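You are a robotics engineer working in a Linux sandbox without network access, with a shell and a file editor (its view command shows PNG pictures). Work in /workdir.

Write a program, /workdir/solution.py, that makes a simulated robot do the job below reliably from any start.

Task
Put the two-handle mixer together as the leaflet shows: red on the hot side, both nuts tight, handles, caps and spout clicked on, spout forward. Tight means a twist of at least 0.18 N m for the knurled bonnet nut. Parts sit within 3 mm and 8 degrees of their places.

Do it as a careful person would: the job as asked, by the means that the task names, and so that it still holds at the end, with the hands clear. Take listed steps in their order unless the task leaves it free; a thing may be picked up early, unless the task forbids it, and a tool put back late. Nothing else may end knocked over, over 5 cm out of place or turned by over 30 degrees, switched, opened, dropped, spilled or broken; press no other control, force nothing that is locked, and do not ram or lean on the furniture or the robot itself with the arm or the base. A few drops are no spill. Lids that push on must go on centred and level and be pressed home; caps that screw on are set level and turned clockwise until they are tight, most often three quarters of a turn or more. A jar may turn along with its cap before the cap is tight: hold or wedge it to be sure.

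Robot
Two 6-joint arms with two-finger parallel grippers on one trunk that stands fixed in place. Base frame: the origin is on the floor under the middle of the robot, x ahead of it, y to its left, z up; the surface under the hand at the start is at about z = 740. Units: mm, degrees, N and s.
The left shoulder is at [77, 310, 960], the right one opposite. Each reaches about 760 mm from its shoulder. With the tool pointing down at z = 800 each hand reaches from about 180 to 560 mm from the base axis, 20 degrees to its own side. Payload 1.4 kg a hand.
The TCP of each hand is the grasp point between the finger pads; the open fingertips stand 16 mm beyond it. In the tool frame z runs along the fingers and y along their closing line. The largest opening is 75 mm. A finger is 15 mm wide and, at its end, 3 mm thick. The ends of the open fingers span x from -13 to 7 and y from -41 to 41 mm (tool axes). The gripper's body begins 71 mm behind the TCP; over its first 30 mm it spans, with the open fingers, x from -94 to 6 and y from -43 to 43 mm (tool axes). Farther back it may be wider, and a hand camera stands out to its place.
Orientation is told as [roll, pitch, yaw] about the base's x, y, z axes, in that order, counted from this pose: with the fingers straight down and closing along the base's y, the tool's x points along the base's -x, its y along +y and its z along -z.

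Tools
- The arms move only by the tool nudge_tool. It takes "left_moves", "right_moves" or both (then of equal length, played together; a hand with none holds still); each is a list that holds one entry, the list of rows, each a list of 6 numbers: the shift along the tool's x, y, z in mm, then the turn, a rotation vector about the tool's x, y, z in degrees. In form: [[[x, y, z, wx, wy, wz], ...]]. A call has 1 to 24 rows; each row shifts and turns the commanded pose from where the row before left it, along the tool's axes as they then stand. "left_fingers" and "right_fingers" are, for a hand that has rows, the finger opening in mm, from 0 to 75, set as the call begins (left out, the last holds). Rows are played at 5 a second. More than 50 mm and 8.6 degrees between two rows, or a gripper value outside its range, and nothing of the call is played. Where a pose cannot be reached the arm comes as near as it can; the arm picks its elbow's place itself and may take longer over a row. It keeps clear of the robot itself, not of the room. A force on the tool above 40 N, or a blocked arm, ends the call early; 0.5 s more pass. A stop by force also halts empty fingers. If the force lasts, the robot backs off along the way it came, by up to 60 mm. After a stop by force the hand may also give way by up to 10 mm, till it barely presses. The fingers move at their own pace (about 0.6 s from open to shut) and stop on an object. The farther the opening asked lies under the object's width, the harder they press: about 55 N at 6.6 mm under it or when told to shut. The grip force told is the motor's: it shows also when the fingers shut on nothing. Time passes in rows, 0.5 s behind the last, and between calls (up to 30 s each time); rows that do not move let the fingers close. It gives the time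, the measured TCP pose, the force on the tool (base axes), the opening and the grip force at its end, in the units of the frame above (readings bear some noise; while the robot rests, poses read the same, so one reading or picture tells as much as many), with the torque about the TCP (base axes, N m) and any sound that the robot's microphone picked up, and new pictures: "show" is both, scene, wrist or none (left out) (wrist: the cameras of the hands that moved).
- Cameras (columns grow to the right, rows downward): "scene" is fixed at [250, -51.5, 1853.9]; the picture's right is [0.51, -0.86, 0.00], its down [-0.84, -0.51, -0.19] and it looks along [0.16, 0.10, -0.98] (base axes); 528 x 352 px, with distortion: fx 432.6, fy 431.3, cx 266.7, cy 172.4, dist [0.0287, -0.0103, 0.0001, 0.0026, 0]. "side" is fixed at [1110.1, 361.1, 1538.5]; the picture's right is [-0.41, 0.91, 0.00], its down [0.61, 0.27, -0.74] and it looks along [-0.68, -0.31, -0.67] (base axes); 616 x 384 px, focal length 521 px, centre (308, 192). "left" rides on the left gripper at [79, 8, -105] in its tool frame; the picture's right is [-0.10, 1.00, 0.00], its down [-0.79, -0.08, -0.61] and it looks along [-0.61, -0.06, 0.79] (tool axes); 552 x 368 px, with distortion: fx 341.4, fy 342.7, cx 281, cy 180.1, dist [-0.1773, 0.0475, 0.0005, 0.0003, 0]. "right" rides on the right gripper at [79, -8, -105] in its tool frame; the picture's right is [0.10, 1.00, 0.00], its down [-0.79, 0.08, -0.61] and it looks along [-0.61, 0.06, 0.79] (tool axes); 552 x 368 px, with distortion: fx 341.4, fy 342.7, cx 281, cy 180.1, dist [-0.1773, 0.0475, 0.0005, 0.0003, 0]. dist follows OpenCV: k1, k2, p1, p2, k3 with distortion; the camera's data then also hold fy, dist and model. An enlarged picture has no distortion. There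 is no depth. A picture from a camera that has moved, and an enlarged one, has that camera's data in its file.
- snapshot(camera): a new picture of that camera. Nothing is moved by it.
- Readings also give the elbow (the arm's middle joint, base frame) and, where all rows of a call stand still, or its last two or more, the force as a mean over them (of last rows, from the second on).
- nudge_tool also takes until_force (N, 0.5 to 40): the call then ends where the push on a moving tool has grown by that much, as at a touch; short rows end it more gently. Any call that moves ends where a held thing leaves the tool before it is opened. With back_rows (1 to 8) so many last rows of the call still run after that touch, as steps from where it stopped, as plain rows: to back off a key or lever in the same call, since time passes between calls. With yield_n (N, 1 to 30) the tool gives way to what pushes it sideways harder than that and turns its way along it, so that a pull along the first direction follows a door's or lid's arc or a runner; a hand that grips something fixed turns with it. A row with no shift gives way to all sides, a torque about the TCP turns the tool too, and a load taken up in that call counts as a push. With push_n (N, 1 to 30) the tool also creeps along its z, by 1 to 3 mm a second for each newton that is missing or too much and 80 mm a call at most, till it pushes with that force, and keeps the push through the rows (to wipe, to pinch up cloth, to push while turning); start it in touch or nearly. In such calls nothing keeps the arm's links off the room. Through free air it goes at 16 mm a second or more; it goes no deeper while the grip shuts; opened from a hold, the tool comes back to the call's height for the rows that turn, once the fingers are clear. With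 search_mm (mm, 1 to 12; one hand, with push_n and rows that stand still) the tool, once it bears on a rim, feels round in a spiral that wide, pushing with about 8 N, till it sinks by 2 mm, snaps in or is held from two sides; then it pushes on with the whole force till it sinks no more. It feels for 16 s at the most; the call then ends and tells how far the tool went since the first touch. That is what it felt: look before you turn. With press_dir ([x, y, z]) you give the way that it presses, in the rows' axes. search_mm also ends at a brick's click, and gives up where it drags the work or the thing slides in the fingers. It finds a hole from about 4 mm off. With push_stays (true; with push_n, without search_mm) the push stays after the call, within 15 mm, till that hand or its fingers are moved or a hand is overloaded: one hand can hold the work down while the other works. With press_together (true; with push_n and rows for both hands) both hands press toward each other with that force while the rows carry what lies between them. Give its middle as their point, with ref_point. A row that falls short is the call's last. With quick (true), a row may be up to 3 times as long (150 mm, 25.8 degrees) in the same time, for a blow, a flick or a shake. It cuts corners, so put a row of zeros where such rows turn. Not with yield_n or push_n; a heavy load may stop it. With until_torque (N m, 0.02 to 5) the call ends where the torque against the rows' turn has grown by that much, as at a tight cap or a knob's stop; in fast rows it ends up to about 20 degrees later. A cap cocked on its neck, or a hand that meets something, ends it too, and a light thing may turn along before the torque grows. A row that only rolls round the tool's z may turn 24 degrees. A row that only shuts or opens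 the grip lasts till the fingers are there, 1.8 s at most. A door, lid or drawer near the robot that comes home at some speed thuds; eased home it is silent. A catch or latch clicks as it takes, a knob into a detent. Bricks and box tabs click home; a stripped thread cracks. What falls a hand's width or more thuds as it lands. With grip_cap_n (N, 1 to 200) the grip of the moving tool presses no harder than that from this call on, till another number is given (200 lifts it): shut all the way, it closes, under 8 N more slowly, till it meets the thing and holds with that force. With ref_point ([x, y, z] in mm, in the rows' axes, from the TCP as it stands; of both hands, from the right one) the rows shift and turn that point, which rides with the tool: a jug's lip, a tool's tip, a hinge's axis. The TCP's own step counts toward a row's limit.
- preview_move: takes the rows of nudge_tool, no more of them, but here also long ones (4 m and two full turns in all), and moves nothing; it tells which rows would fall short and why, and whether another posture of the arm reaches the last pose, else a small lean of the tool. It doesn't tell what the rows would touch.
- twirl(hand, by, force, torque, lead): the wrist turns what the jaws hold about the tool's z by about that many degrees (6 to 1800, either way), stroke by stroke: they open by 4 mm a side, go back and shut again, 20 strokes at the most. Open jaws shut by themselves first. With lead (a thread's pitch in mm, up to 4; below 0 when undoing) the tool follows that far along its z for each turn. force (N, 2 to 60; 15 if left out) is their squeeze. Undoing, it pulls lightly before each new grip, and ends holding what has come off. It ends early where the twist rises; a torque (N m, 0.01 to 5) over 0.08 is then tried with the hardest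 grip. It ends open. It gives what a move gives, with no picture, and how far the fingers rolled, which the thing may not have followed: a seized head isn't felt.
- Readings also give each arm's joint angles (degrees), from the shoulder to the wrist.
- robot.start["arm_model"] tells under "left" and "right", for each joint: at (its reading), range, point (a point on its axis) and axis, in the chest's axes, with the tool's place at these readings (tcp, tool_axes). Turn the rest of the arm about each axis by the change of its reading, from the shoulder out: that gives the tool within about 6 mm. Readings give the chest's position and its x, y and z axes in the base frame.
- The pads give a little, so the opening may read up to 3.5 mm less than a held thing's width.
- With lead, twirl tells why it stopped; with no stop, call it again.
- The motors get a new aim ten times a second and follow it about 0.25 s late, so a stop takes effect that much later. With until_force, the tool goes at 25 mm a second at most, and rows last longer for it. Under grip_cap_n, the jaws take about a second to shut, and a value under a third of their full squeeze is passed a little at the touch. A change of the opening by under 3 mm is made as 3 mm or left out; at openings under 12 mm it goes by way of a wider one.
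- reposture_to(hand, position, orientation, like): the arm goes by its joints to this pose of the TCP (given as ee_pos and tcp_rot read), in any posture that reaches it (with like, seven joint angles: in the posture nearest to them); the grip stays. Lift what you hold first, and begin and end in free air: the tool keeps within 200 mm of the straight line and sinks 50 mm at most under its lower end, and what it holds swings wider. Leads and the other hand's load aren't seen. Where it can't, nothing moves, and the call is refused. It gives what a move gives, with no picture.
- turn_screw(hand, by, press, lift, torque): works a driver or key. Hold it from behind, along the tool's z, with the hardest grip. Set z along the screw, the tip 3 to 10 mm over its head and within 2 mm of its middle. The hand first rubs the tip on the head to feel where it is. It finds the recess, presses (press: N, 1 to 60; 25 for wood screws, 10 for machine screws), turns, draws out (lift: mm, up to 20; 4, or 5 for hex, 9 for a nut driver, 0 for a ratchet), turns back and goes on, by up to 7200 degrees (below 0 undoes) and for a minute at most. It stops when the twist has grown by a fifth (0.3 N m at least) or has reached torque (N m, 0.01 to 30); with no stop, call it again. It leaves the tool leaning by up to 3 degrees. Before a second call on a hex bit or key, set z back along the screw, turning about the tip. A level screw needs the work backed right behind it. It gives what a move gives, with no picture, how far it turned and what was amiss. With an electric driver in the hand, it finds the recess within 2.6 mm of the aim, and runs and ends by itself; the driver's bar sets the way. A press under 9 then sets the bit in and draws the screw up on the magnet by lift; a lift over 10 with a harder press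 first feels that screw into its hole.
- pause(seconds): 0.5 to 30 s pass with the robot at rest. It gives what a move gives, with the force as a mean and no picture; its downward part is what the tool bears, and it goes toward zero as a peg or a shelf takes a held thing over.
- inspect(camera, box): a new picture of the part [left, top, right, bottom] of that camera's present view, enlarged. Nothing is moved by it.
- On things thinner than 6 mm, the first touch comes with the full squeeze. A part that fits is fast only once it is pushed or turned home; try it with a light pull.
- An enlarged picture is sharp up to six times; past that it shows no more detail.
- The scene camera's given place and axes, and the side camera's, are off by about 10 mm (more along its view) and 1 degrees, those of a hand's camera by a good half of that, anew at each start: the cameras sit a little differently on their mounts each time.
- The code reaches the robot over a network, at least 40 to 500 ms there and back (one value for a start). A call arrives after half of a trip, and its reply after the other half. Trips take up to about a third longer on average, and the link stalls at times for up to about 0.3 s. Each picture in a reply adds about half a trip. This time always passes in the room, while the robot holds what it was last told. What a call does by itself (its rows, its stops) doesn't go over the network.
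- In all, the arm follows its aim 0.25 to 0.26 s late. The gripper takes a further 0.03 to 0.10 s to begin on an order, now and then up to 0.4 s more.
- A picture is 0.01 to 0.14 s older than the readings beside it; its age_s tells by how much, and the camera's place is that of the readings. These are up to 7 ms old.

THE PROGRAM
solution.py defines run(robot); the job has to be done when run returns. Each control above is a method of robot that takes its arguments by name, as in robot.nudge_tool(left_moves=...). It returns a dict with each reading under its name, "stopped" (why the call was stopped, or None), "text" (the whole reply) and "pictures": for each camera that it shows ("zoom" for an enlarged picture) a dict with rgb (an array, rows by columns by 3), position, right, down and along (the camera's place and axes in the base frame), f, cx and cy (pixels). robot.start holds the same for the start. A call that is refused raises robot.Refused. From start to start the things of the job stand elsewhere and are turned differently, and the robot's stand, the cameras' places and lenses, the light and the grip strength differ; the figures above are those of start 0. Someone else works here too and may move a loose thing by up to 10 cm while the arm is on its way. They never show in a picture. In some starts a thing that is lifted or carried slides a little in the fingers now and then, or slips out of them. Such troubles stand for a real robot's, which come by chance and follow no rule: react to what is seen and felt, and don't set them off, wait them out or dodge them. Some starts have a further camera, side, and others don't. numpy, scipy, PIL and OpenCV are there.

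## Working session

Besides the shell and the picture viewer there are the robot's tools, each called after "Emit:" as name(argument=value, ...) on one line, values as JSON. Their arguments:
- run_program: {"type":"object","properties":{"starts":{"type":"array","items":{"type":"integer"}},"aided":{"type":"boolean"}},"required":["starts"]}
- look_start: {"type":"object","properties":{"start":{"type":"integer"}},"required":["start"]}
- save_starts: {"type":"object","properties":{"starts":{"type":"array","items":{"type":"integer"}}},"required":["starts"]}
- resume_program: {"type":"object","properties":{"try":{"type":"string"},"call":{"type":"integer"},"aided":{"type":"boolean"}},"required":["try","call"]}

Start 0 reads:
clock: 0.0
left_ee_pos: [271.7, 449.8, 1025.9]
left_tcp_rot: [0.9, -0.2, 0.1]
left_contact_force: [-0.8, -0.2, 0.1]
left_wrist_torque: [0.01, -0.04, 0.02]
left_finger_gap: 75.1
left_gripper_force: 0.0
left_joint angles: [-30.0, 5.4, 0.0, 88.4, 85.6, 90.6, -30.0]
left_elbow: [99.1, 322.1, 1223.0]
right_ee_pos: [252.1, -475.8, 974.2]
right_tcp_rot: [-0.9, 0.0, -0.1]
right_contact_force: [-0.2, -0.3, 0.9]
right_wrist_torque: [-0.02, 0.0, 0.01]
right_finger_gap: 75.1
right_gripper_force: 0.1
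right_joint angles: [-36.3, 4.4, 0.0, 101.4, 73.7, 90.7, -36.2]
right_elbow: [91.8, -323.9, 1223.1]
chest position: [0.2, 0.1, 960.0]
chest axes: [[1.0, -0.0002, 0.0], [0.0002, 1.0, 0.0], [0.0, 0.0, 1.0]]
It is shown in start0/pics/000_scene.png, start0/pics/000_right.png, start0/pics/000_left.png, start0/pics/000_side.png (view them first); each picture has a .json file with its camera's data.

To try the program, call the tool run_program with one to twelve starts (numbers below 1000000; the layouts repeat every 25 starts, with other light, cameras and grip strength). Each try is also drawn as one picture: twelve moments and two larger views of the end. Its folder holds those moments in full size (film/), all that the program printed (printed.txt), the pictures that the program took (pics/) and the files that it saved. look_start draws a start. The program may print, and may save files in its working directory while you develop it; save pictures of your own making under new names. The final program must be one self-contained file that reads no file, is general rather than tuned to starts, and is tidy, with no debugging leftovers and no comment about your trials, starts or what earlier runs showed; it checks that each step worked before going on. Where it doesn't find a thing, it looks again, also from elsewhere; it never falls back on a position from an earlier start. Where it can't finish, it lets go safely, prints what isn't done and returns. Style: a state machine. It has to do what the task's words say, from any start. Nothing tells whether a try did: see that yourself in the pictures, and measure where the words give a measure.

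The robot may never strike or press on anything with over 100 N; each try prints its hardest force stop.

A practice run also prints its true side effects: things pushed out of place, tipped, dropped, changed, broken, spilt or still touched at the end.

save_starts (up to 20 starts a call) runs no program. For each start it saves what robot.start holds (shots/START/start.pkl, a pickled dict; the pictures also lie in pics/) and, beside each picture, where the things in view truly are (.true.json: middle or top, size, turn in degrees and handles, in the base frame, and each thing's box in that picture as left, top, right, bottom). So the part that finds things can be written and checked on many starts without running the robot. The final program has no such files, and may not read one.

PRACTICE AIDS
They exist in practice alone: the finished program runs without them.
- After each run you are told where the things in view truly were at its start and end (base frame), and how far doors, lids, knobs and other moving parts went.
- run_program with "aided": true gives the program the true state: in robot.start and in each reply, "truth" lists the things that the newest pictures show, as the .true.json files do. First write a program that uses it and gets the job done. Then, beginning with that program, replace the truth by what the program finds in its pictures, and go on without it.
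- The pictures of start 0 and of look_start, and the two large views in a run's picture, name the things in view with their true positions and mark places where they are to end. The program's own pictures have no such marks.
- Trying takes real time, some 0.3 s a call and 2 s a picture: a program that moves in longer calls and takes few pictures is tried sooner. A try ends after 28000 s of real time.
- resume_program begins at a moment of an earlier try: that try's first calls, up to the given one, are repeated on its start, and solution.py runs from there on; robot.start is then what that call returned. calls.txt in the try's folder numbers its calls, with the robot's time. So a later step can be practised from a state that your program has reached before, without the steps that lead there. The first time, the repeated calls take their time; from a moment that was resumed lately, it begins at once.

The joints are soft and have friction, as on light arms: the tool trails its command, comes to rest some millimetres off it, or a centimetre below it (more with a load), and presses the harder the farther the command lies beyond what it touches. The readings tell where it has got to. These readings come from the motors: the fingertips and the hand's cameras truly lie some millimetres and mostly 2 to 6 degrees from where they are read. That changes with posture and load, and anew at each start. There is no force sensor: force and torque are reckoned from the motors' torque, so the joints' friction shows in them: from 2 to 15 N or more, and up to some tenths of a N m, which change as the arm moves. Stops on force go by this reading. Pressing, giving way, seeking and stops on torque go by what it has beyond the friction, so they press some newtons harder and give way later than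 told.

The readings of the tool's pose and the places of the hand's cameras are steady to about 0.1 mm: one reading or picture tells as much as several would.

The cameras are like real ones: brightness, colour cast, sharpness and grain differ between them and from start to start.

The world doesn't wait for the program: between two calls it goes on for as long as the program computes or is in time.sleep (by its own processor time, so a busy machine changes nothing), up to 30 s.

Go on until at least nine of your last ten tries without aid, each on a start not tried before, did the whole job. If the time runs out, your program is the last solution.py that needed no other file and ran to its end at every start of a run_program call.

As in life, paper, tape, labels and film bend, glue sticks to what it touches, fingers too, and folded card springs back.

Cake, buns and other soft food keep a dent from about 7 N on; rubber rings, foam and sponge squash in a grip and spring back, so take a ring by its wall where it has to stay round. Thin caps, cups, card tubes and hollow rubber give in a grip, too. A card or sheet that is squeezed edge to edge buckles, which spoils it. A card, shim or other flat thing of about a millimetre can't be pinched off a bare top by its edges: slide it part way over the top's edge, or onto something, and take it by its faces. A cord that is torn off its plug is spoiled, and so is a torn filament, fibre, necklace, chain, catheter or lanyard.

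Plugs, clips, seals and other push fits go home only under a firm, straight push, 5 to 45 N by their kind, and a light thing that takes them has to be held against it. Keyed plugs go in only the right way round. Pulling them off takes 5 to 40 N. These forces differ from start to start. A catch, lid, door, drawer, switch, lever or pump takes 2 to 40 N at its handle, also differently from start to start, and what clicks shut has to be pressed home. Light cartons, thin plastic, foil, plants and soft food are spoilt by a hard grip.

```bash
cd /workdir; ls -laR . | head -60; cat start0/pics/*.json; nproc; free -g; python3 -c "import numpy, scipy, cv2, PIL; print(numpy.__version__, scipy.__version__, cv2.__version__, PIL.__version__)"; python3 --version
```

```text
.:
total 16
drwxr-xr-x  4 agent agent 4096 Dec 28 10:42 .
drwxr-xr-x 22 root  root  4096 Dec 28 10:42 ..
drwxr-xr-x  2 agent agent 4096 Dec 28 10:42 pics
drwxr-xr-x  3 agent agent 4096 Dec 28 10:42 start0

./pics:
total 8
drwxr-xr-x 2 agent agent 4096 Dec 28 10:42 .
drwxr-xr-x 4 agent agent 4096 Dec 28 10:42 ..

./start0:
total 12
drwxr-xr-x 3 agent agent 4096 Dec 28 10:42 .
drwxr-xr-x 4 agent agent 4096 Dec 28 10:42 ..
drwxr-xr-x 2 agent agent 4096 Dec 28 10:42 pics

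./start0/pics:
total 1188
drwxr-xr-x 2 agent agent   4096 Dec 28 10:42 .
drwxr-xr-x 3 agent agent   4096 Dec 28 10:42 ..
-rw-r--r-- 1 agent agent    274 Jan  1  1970 000_left.json
-rw-r--r-- 1 agent agent 242799 Jan  1  1970 000_left.png
-rw-r--r-- 1 agent agent    274 Jan  1  1970 000_right.json
-rw-r--r-- 1 agent agent 234304 Jan  1  1970 000_right.png
-rw-r--r-- 1 agent agent    272 Jan  1  1970 000_scene.json
-rw-r--r-- 1 agent agent 322647 Jan  1  1970 000_scene.png
-rw-r--r-- 1 agent agent    197 Jan  1  1970 000_side.json
-rw-r--r-- 1 agent agent 381241 Jan  1  1970 000_side.png
{"position": [192.3, 455.4, 1130.1], "right": [0.0963, 0.9952, 0.0156], "down": [0.7844, -0.0855, 0.6144], "along": [0.6128, -0.047, -0.7889], "f": 341.4, "cx": 281.0, "cy": 180.1, "fy": 342.7, "dist": [-0.1773, 0.0475, 0.0005, 0.0003, 0], "model": "radial", "age_s": 0.024}{"position": [172.5, -481.1, 1079.4], "right": [-0.0957, 0.9953, -0.0154], "down": [0.7867, 0.0852, 0.6115], "along": [0.61, 0.0463, -0.7911], "f": 341.4, "cx": 281.0, "cy": 180.1, "fy": 342.7, "dist": [-0.1773, 0.0475, 0.0005, 0.0003, 0], "model": "radial", "age_s": 0.041}{"position": [250.0, -51.5, 1853.9], "right": [0.5144, -0.8575, 0.0], "down": [-0.842, -0.5051, -0.1894], "along": [0.1624, 0.0974, -0.9819], "f": 432.6, "cx": 266.7, "cy": 172.4, "fy": 431.3, "dist": [0.0287, -0.0103, 0.0001, 0.0026, 0], "model": "radial", "age_s": 0.03}{"position": [1110.1, 361.1, 1538.5], "right": [-0.4118, 0.9113, 0.0], "down": [0.6082, 0.2749, -0.7447], "along": [-0.6786, -0.3067, -0.6674], "f": 521.2, "cx": 308.0, "cy": 192.0, "age_s": 0.032}2
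               total        used        free      shared  buff/cache   available
Mem:               3           0           3           0           0           3
Swap:              0           0           0
2.3.5 1.16.1 4.12.0 12.3.0
Python 3.13.15
```

View /workdir/start0/pics/000_scene.png

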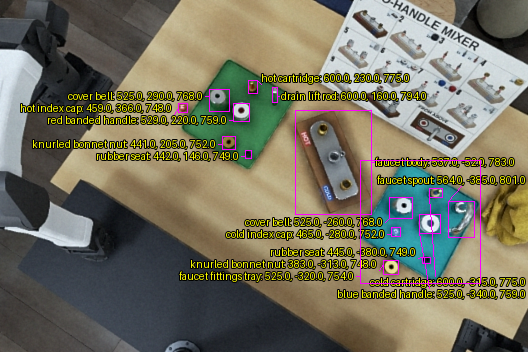

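View /workdir/start0/pics/000_side.png

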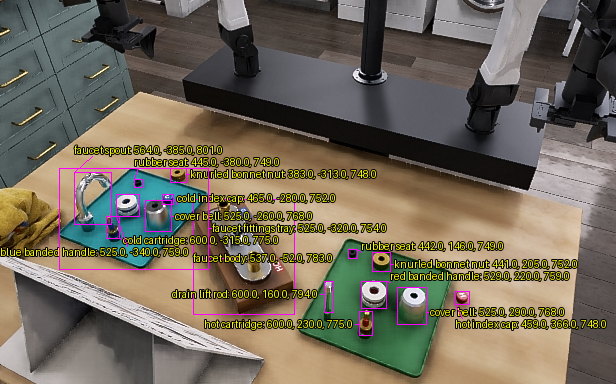

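View /workdir/start0/pics/000_left.png

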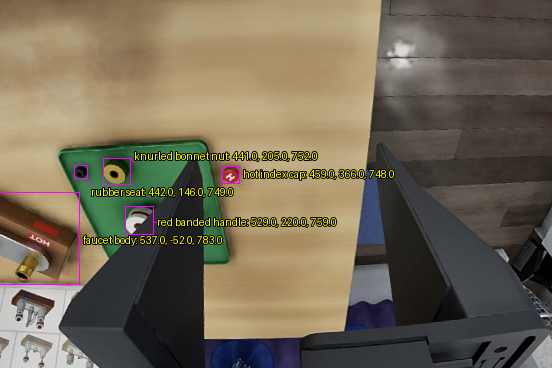

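View /workdir/start0/pics/000_right.png

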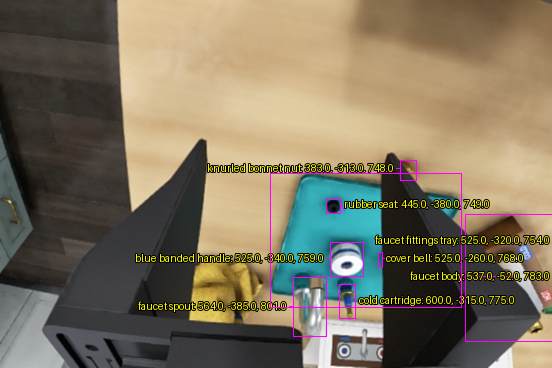

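Emit:
save_starts(starts=[0,1,2,3,4,5,6,7,8,9,10,11,12])

```text
shots/0: start.pkl, pics/000_scene.true.json, pics/000_right.true.json, pics/000_left.true.json, pics/000_side.true.json
shots/1: start.pkl, pics/000_scene.true.json, pics/000_right.true.json, pics/000_left.true.json, pics/000_side.true.json
shots/2: start.pkl, pics/000_scene.true.json, pics/000_right.true.json, pics/000_left.true.json, pics/000_side.true.json
shots/3: start.pkl, pics/000_scene.true.json, pics/000_right.true.json, pics/000_left.true.json, pics/000_side.true.json
shots/4: start.pkl, pics/000_scene.true.json, pics/000_right.true.json, pics/000_left.true.json, pics/000_side.true.json
shots/5: start.pkl, pics/000_scene.true.json, pics/000_right.true.json, pics/000_left.true.json, pics/000_side.true.json
shots/6: start.pkl, pics/000_scene.true.json, pics/000_right.true.json, pics/000_left.true.json, pics/000_side.true.json
shots/7: start.pkl, pics/000_scene.true.json, pics/000_right.true.json, pics/000_left.true.json, pics/000_side.true.json
shots/8: start.pkl, pics/000_scene.true.json, pics/000_right.true.json, pics/000_left.true.json, pics/000_side.true.json
shots/9: start.pkl, pics/000_scene.true.json, pics/000_right.true.json, pics/000_left.true.json, pics/000_side.true.json
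shots/10: start.pkl, pics/000_scene.true.json, pics/000_right.true.json, pics/000_left.true.json, pics/000_side.true.json
shots/11: start.pkl, pics/000_scene.true.json, pics/000_right.true.json, pics/000_left.true.json, pics/000_side.true.json
shots/12: start.pkl, pics/000_scene.true.json, pics/000_right.true.json, pics/000_left.true.json, pics/000_side.true.json
```

```bash
cd /workdir; ls -R shots/0; cat shots/0/pics/000_scene.true.json; python3 -c "
import pickle
s=pickle.load(open('shots/0/start.pkl','rb'))
for k,v in s.items():
    if k=='pictures':
        for c,p in v.items(): print(c,{a:(b if a!='rgb' else b.shape) for a,b in p.items()})
    else: print(k,':',v)
"
```

```text
shots/0:
pics
start.pkl

shots/0/pics:
000_left.json
000_left.png
000_left.true.json
000_right.json
000_right.png
000_right.true.json
000_scene.json
000_scene.png
000_scene.true.json
000_side.json
000_side.png
000_side.true.json
{"time_s": 0.0, "things": [{"name": "faucet body", "centre": [537.0, -52.0, 783.0], "size": [250.0, 110.0, 86.0], "yaw": -128.0, "tilt": 0, "foot_top_z": [740.0, 826.0], "box": [295, 110, 371, 214]}, {"name": "rubber seat", "centre": [442.0, 146.0, 749.0], "size": [16.0, 16.0, 10.0], "yaw": -10.0, "tilt": 0, "foot_top_z": [744.0, 754.0], "box": [245, 150, 251, 158]}, {"name": "hot cartridge", "centre": [600.0, 230.0, 775.0], "size": [23.0, 23.0, 62.0], "yaw": -90.0, "tilt": 0, "foot_top_z": [744.0, 806.0], "box": [248, 80, 257, 93]}, {"name": "cover bell", "centre": [525.0, 290.0, 768.0], "size": [50.0, 50.0, 49.0], "yaw": -90.0, "tilt": 0, "foot_top_z": [744.0, 793.0], "box": [209, 89, 229, 111]}, {"name": "rubber seat", "centre": [445.0, -380.0, 749.0], "size": [16.0, 16.0, 10.0], "yaw": -90.0, "tilt": 0, "foot_top_z": [744.0, 754.0], "box": [422, 257, 430, 263]},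 {"name": "cold cartridge", "centre": [600.0, -315.0, 775.0], "size": [23.0, 23.0, 62.0], "yaw": -90.0, "tilt": 0, "foot_top_z": [744.0, 806.0], "box": [429, 188, 442, 197]}, {"name": "cover bell", "centre": [525.0, -260.0, 768.0], "size": [50.0, 50.0, 49.0], "yaw": -90.0, "tilt": 0, "foot_top_z": [744.0, 793.0], "box": [389, 197, 412, 218]}, {"name": "drain lift rod", "centre": [600.0, 160.0, 794.0], "size": [14.0, 14.0, 100.0], "yaw": -90.0, "tilt": 0, "foot_top_z": [744.0, 844.0], "box": [272, 87, 277, 102]}, {"name": "knurled bonnet nut", "centre": [441.0, 205.0, 752.0], "size": [33.0, 33.0, 17.0], "yaw": 18.0, "tilt": 0, "foot_top_z": [744.0, 761.0], "box": [222, 136, 235, 149]}, {"name": "red banded handle", "centre": [529.0, 220.0, 759.0], "size": [44.0, 44.0, 31.0], "yaw": 28.0, "tilt": 0, "foot_top_z": [744.0, 775.0], "box": [233, 103, 249, 121]}, {"name": "hot index cap", "centre": [459.0, 366.0, 748.0], "size": [22.0, 22.0, 16.0], "yaw": 37.0, "tilt": 0, "foot_top_z": [740.0, 756.0], "box": [178, 103, 187, 112]}, {"name": "knurled bonnet nut", "centre": [383.0, -313.0, 748.0], "size": [33.0, 33.0, 17.0], "yaw": 151.0, "tilt": 0, "foot_top_z": [740.0, 757.0], "box": [383, 260, 398, 274]}, {"name": "blue banded handle", "centre": [525.0, -340.0, 759.0], "size": [44.0, 44.0, 31.0], "yaw": -90.0, "tilt": 0, "foot_top_z": [744.0, 775.0], "box": [419, 214, 440, 233]}, {"name": "cold index cap", "centre": [465.0, -280.0, 752.0], "size": [22.0, 22.0, 16.0], "yaw": 140.0, "tilt": 0, "foot_top_z": [744.0, 760.0], "box": [391, 227, 400, 236]}, {"name": "faucet spout", "centre": [564.0, -385.0, 801.0], "size": [30.0, 99.0, 116.0], "yaw": -90.0, "tilt": 2, "foot_top_z": [741.0, 861.0], "box": [448, 201, 474, 237]}, {"name": "faucet fittings tray", "centre": [525.0, -320.0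, 754.0], "size": [220.0, 240.0, 28.0], "yaw": -90.0, "tilt": 0, "foot_top_z": [740.0, 768.0], "box": [360, 160, 480, 283]}]}stopped : None
text : clock: 0.0
left_ee_pos: [271.7, 449.8, 1025.9]
left_tcp_rot: [0.9, -0.2, 0.1]
left_contact_force: [-0.8, -0.2, 0.1]
left_wrist_torque: [0.01, -0.04, 0.02]
left_finger_gap: 75.1
left_gripper_force: 0.0
left_joint angles: [-30.0, 5.4, 0.0, 88.4, 85.6, 90.6, -30.0]
left_elbow: [99.1, 322.1, 1223.0]
right_ee_pos: [252.1, -475.8, 974.2]
right_tcp_rot: [-0.9, 0.0, -0.1]
right_contact_force: [-0.2, -0.3, 0.9]
right_wrist_torque: [-0.02, 0.0, 0.01]
right_finger_gap: 75.1
right_gripper_force: 0.1
right_joint angles: [-36.3, 4.4, 0.0, 101.4, 73.7, 90.7, -36.2]
right_elbow: [91.8, -323.9, 1223.1]
chest position: [0.2, 0.1, 960.0]
chest axes: [[1.0, -0.0002, 0.0], [0.0002, 1.0, 0.0], [0.0, 0.0, 1.0]]
clock : 0.0
left_ee_pos : [271.7, 449.8, 1025.9]
left_tcp_rot : [0.9, -0.2, 0.1]
left_contact_force : [-0.8, -0.2, 0.1]
left_wrist_torque : [0.01, -0.04, 0.02]
left_finger_gap : 75.1
left_gripper_force : 0.0
left_joint angles : [-30.0, 5.4, 0.0, 88.4, 85.6, 90.6, -30.0]
left_elbow : [99.1, 322.1, 1223.0]
right_ee_pos : [252.1, -475.8, 974.2]
right_tcp_rot : [-0.9, 0.0, -0.1]
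right_contact_force : [-0.2, -0.3, 0.9]
right_wrist_torque : [-0.02, 0.0, 0.01]
right_finger_gap : 75.1
right_gripper_force : 0.1
right_joint angles : [-36.3, 4.4, 0.0, 101.4, 73.7, 90.7, -36.2]
right_elbow : [91.8, -323.9, 1223.1]
chest position : [0.2, 0.1, 960.0]
chest axes : [[1.0, -0.0002, 0.0], [0.0002, 1.0, 0.0], [0.0, 0.0, 1.0]]
scene {'position': array([ 250. ,  -51.5, 1853.9]), 'right': array([ 0.5144, -0.8575,  0.    ]), 'down': array([-0.842 , -0.5051, -0.1894]), 'along': array([ 0.1624,  0.0974, -0.9819]), 'f': 432.6, 'cx': 266.7, 'cy': 172.4, 'fy': 431.3, 'dist': array([ 0.0287, -0.0103,  0.0001,  0.0026,  0.    ]), 'model': 'radial', 'age_s': 0.03, 'rgb': (352, 528, 3)}
right {'position': array([ 172.5, -481.1, 1079.4]), 'right': array([-0.0957,  0.9953, -0.0154]), 'down': array([0.7867, 0.0852, 0.6115]), 'along': array([ 0.61  ,  0.0463, -0.7911]), 'f': 341.4, 'cx': 281.0, 'cy': 180.1, 'fy': 342.7, 'dist': array([-0.1773,  0.0475,  0.0005,  0.0003,  0.    ]), 'model': 'radial', 'age_s': 0.041, 'rgb': (368, 552, 3)}
left {'position': array([ 192.3,  455.4, 1130.1]), 'right': array([0.0963, 0.9952, 0.0156]), 'down': array([ 0.7844, -0.0855,  0.6144]), 'along': array([ 0.6128, -0.047 , -0.7889]), 'f': 341.4, 'cx': 281.0, 'cy': 180.1, 'fy': 342.7, 'dist': array([-0.1773,  0.0475,  0.0005,  0.0003,  0.    ]), 'model': 'radial', 'age_s': 0.024, 'rgb': (368, 552, 3)}
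side {'position': array([1110.1,  361.1, 1538.5]), 'right': array([-0.4118,  0.9113,  0.    ]), 'down': array([ 0.6082,  0.2749, -0.7447]), 'along': array([-0.6786, -0.3067, -0.6674]), 'f': 521.2, 'cx': 308.0, 'cy': 192.0, 'age_s': 0.032, 'rgb': (384, 616, 3)}
arm_model : {'left': {'at': [-30.03, 5.44, 0.01, 88.38, 85.55, 90.62, -29.95], 'range': [[-148.0, 173.0], [-88.0, 118.0], [0.0, 0.0], [2.0, 175.0], [-88.0, 88.0], [2.0, 178.0], [-118.0, 118.0]], 'point': [[60.0, 300.0, -40.9], [77.3, 310.0, 0.0], [77.3, 310.0, 0.0], [99.0, 322.5, 262.8], [314.1, 446.8, 306.4], [349.0, 467.0, 232.8], [314.9, 447.8, 197.1]], 'axis': [[0.0, 0.0, -1.0], [-0.5004, 0.8658, 0.0], [0.0, 0.0, 0.0], [-0.5004, 0.8658, 0.0], [-0.5004, 0.8658, 0.0], [0.8657, 0.5004, 0.011], [-0.0041, -0.0149, 0.9999]], 'slides': [False, False, False, False, False, False, False], 'tcp': [271.5, 449.7, 65.9], 'tool_axes': [[-1.0, -0.0013, -0.0041], [-0.0014, 0.9999, 0.0149], [0.0041, 0.0149, -0.9999]]}, 'right': {'at': [-36.26, 4.37, 0.0, 101.4, 73.7, 90.73, -36.18], 'range': [[-148.0, 173.0], [-88.0, 118.0], [0.0, 0.0], [2.0, 175.0], [-88.0, 88.0], [2.0, 178.0], [-118.0, 118.0]], 'point': [[60.0, -300.0, -40.9], [76.1, -311.8, 0.0], [76.1, -311.8, 0.0], [92.4, -323.7, 263.2], [295.6, -472.8, 254.4], [328.0, -496.6, 180.8], [296.2, -473.8, 145.1]], 'axis': [[0.0, 0.0, 1.0], [0.5915, 0.8063, 0.0], [0.0, 0.0, 0.0], [0.5915, 0.8063, 0.0], [0.5915, 0.8063, 0.0], [-0.8063, 0.5915, -0.0093], [0.0, -0.0158, -0.9999]], 'slides': [False, False, False, False, False, False, False], 'tcp': [252.1, -475.8, 14.1], 'tool_axes': [[-1.0, 0.0015, 0.0], [0.0015, 0.9999, -0.0158], [0.0, -0.0158, -0.9999]]}}
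```

Emit:
save_starts(starts=[13,14,15,16,17,18,19,20,21,22,23,24])

```text
shots/13: start.pkl, pics/000_scene.true.json, pics/000_right.true.json, pics/000_left.true.json, pics/000_side.true.json
shots/14: start.pkl, pics/000_scene.true.json, pics/000_right.true.json, pics/000_left.true.json, pics/000_side.true.json
shots/15: start.pkl, pics/000_scene.true.json, pics/000_right.true.json, pics/000_left.true.json, pics/000_side.true.json
shots/16: start.pkl, pics/000_scene.true.json, pics/000_right.true.json, pics/000_left.true.json, pics/000_side.true.json
shots/17: start.pkl, pics/000_scene.true.json, pics/000_right.true.json, pics/000_left.true.json, pics/000_side.true.json
shots/18: start.pkl, pics/000_scene.true.json, pics/000_right.true.json, pics/000_left.true.json, pics/000_side.true.json
shots/19: start.pkl, pics/000_scene.true.json, pics/000_right.true.json, pics/000_left.true.json, pics/000_side.true.json
shots/20: start.pkl, pics/000_scene.true.json, pics/000_right.true.json, pics/000_left.true.json, pics/000_side.true.json
shots/21: start.pkl, pics/000_scene.true.json, pics/000_right.true.json, pics/000_left.true.json, pics/000_side.true.json
shots/22: start.pkl, pics/000_scene.true.json, pics/000_right.true.json, pics/000_left.true.json, pics/000_side.true.json
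shots/23: start.pkl, pics/000_scene.true.json, pics/000_right.true.json, pics/000_left.true.json, pics/000_side.true.json
shots/24: start.pkl, pics/000_scene.true.json, pics/000_right.true.json, pics/000_left.true.json, pics/000_side.true.json
```

```bash
cd /workdir; mkdir -p tmp; cat > tmp/mont.py <<'E'
import pickle, numpy as np
from PIL import Image, ImageDraw
for k,(a,b) in enumerate([(0,12),(12,25)]):
    ims=[]
    for i in range(a,b):
        s=pickle.load(open(f'shots/{i}/start.pkl','rb'))
        im=Image.fromarray(s['pictures']['scene']['rgb']); ImageDraw.Draw(im).text((3,3),f"{i} {list(s['pictures'])} {im.size}",fill=(255,255,0)); ims.append(im)
        print(i,list(s['pictures']),im.size,s['pictures']['scene']['position'],s['pictures']['scene']['f'],s['pictures']['left']['rgb'].shape,s['pictures']['left']['f'],s['left_ee_pos'],s['right_ee_pos'],s['chest position'])
    W=max(i.size[0] for i in ims);H=max(i.size[1] for i in ims)
    M=Image.new('RGB',(W*3,H*((len(ims)+2)//3)))
    for j,im in enumerate(ims): M.paste(im,((j%3)*W,(j//3)*H))
    M.save(f'tmp/m{k}.png')
E
python3 tmp/mont.py
```

```text
0 ['scene', 'right', 'left', 'side'] (528, 352) [ 250.   -51.5 1853.9] 432.6 (368, 552, 3) 341.4 [271.7, 449.8, 1025.9] [252.1, -475.8, 974.2] [0.2, 0.1, 960.0]
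1 ['scene', 'right', 'left', 'side'] (528, 352) [ 157.    93.1 1820.5] 395.0 (368, 552, 3) 341.4 [260.9, 461.4, 1020.7] [262.6, -464.0, 1010.4] [0.0, 0.1, 959.8]
2 ['scene', 'right', 'left', 'side'] (528, 352) [ 608.4   87.6 1841.3] 403.3 (368, 552, 3) 341.4 [302.1, 144.0, 1014.3] [267.4, -460.5, 973.0] [-0.0, 0.0, 960.0]
3 ['scene', 'right', 'left', 'side'] (528, 352) [ 655.4    7.  1857.9] 462.7 (368, 552, 3) 341.4 [255.8, 467.6, 973.9] [266.8, -457.9, 973.9] [0.0, 0.0, 960.0]
4 ['scene', 'right', 'left', 'side'] (528, 352) [ 310.   -48.8 1873.2] 436.6 (368, 552, 3) 341.4 [289.6, 418.7, 975.2] [227.5, -504.2, 976.2] [0.2, 0.1, 959.7]
5 ['scene', 'right', 'left', 'side'] (528, 352) [ 525.3  130.6 1874.6] 344.0 (368, 552, 3) 341.4 [261.8, 464.9, 973.3] [263.2, -465.2, 974.6] [-0.0, 0.0, 960.1]
6 ['scene', 'right', 'left', 'side'] (528, 352) [ 537.6  123.  1846.3] 427.4 (368, 552, 3) 341.4 [289.6, 166.0, 1031.4] [268.3, -457.0, 975.3] [-0.1, 0.1, 959.8]
7 ['scene', 'right', 'left', 'side'] (528, 352) [ 221.6 -148.5 1846.4] 440.2 (368, 552, 3) 341.4 [286.5, 424.6, 997.3] [231.7, -498.4, 975.8] [0.0, -0.0, 960.1]
8 ['scene', 'right', 'left', 'side'] (528, 352) [ 221.2  286.7 1809.5] 422.3 (368, 552, 3) 341.4 [260.4, 468.2, 1026.5] [264.3, -458.7, 973.4] [-0.0, -0.0, 960.1]
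9 ['scene', 'right', 'left', 'side'] (528, 352) [ 260.3  -97.8 1861.2] 451.4 (368, 552, 3) 341.4 [288.7, 418.7, 975.6] [225.0, -499.7, 976.0] [-0.1, 0.1, 960.1]
10 ['scene', 'right', 'left', 'side'] (528, 352) [ 218.6  254.  1787.9] 405.5 (368, 552, 3) 341.4 [293.3, 159.4, 1013.5] [270.5, -457.0, 973.3] [0.0, 0.1, 960.1]
11 ['scene', 'right', 'left', 'side'] (528, 352) [ 248.6  -40.6 1855.6] 445.5 (368, 552, 3) 341.4 [257.0, 470.3, 974.9] [267.2, -457.9, 973.8] [0.0, -0.1, 960.0]
12 ['scene', 'right', 'left', 'side'] (528, 352) [ 711.7   61.  1790.5] 452.1 (368, 552, 3) 341.4 [290.6, 164.8, 1030.5] [266.8, -459.4, 972.5] [-0.0, 0.0, 960.0]
13 ['scene', 'right', 'left', 'side'] (528, 352) [  50.9 -125.1 2161.3] 477.9 (368, 552, 3) 341.4 [275.2, 443.6, 974.4] [248.2, -482.1, 1028.3] [0.2, -0.1, 960.2]
14 ['scene', 'right', 'left', 'side'] (528, 352) [ 242.5   36.2 1857.7] 437.6 (368, 552, 3) 341.4 [258.2, 469.5, 1008.0] [265.8, -458.4, 974.9] [0.0, -0.4, 959.9]
15 ['scene', 'right', 'left', 'side'] (528, 352) [ 110.9 -111.4 1803.7] 378.6 (368, 552, 3) 341.4 [256.6, 468.3, 1024.4] [265.6, -454.9, 973.4] [0.2, -0.0, 960.0]
16 ['scene', 'right', 'left', 'side'] (528, 352) [ 420.    30.2 1893.4] 342.7 (368, 552, 3) 341.4 [288.0, 422.7, 974.7] [229.1, -500.0, 975.3] [0.1, 0.1, 959.7]
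17 ['scene', 'right', 'left', 'side'] (528, 352) [ 742.7  248.  2128.1] 477.9 (368, 552, 3) 341.4 [338.5, 199.4, 975.2] [280.6, -436.6, 973.5] [-0.1, 0.1, 960.1]
18 ['scene', 'right', 'left', 'side'] (528, 352) [ 458.   136.  1869.6] 387.4 (368, 552, 3) 341.4 [259.7, 468.0, 973.2] [264.7, -460.3, 974.7] [0.2, 0.1, 960.0]
19 ['scene', 'right', 'left', 'side'] (528, 352) [ 199.7  114.8 1831.8] 379.2 (368, 552, 3) 341.4 [284.6, 425.0, 973.3] [232.8, -499.3, 975.9] [0.1, 0.1, 960.0]
20 ['scene', 'right', 'left', 'side'] (528, 352) [ 186.2 -230.5 1779.7] 434.1 (368, 552, 3) 341.4 [283.7, 433.3, 1014.5] [325.0, -227.6, 976.4] [0.2, 0.1, 960.1]
21 ['scene', 'right', 'left', 'side'] (528, 352) [ 215.3 -163.9 1844.5] 446.6 (368, 552, 3) 341.4 [287.1, 427.2, 975.5] [231.5, -494.8, 975.8] [0.0, -0.1, 960.1]
22 ['scene', 'right', 'left', 'side'] (528, 352) [ 245.6 -162.  1838.2] 437.0 (368, 552, 3) 341.4 [259.7, 468.9, 975.8] [266.7, -461.5, 978.7] [0.0, 0.2, 960.1]
23 ['scene', 'right', 'left', 'side'] (528, 352) [ 601.2   23.3 1867.8] 408.0 (368, 552, 3) 341.4 [286.2, 429.6, 1011.5] [234.9, -491.5, 974.8] [0.1, -0.0, 960.0]
24 ['scene', 'right', 'left', 'side'] (528, 352) [ 442.    23.8 1825.3] 382.0 (368, 552, 3) 341.4 [308.5, 124.3, 976.1] [266.2, -454.8, 972.5] [-0.1, -0.0, 959.9]
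```

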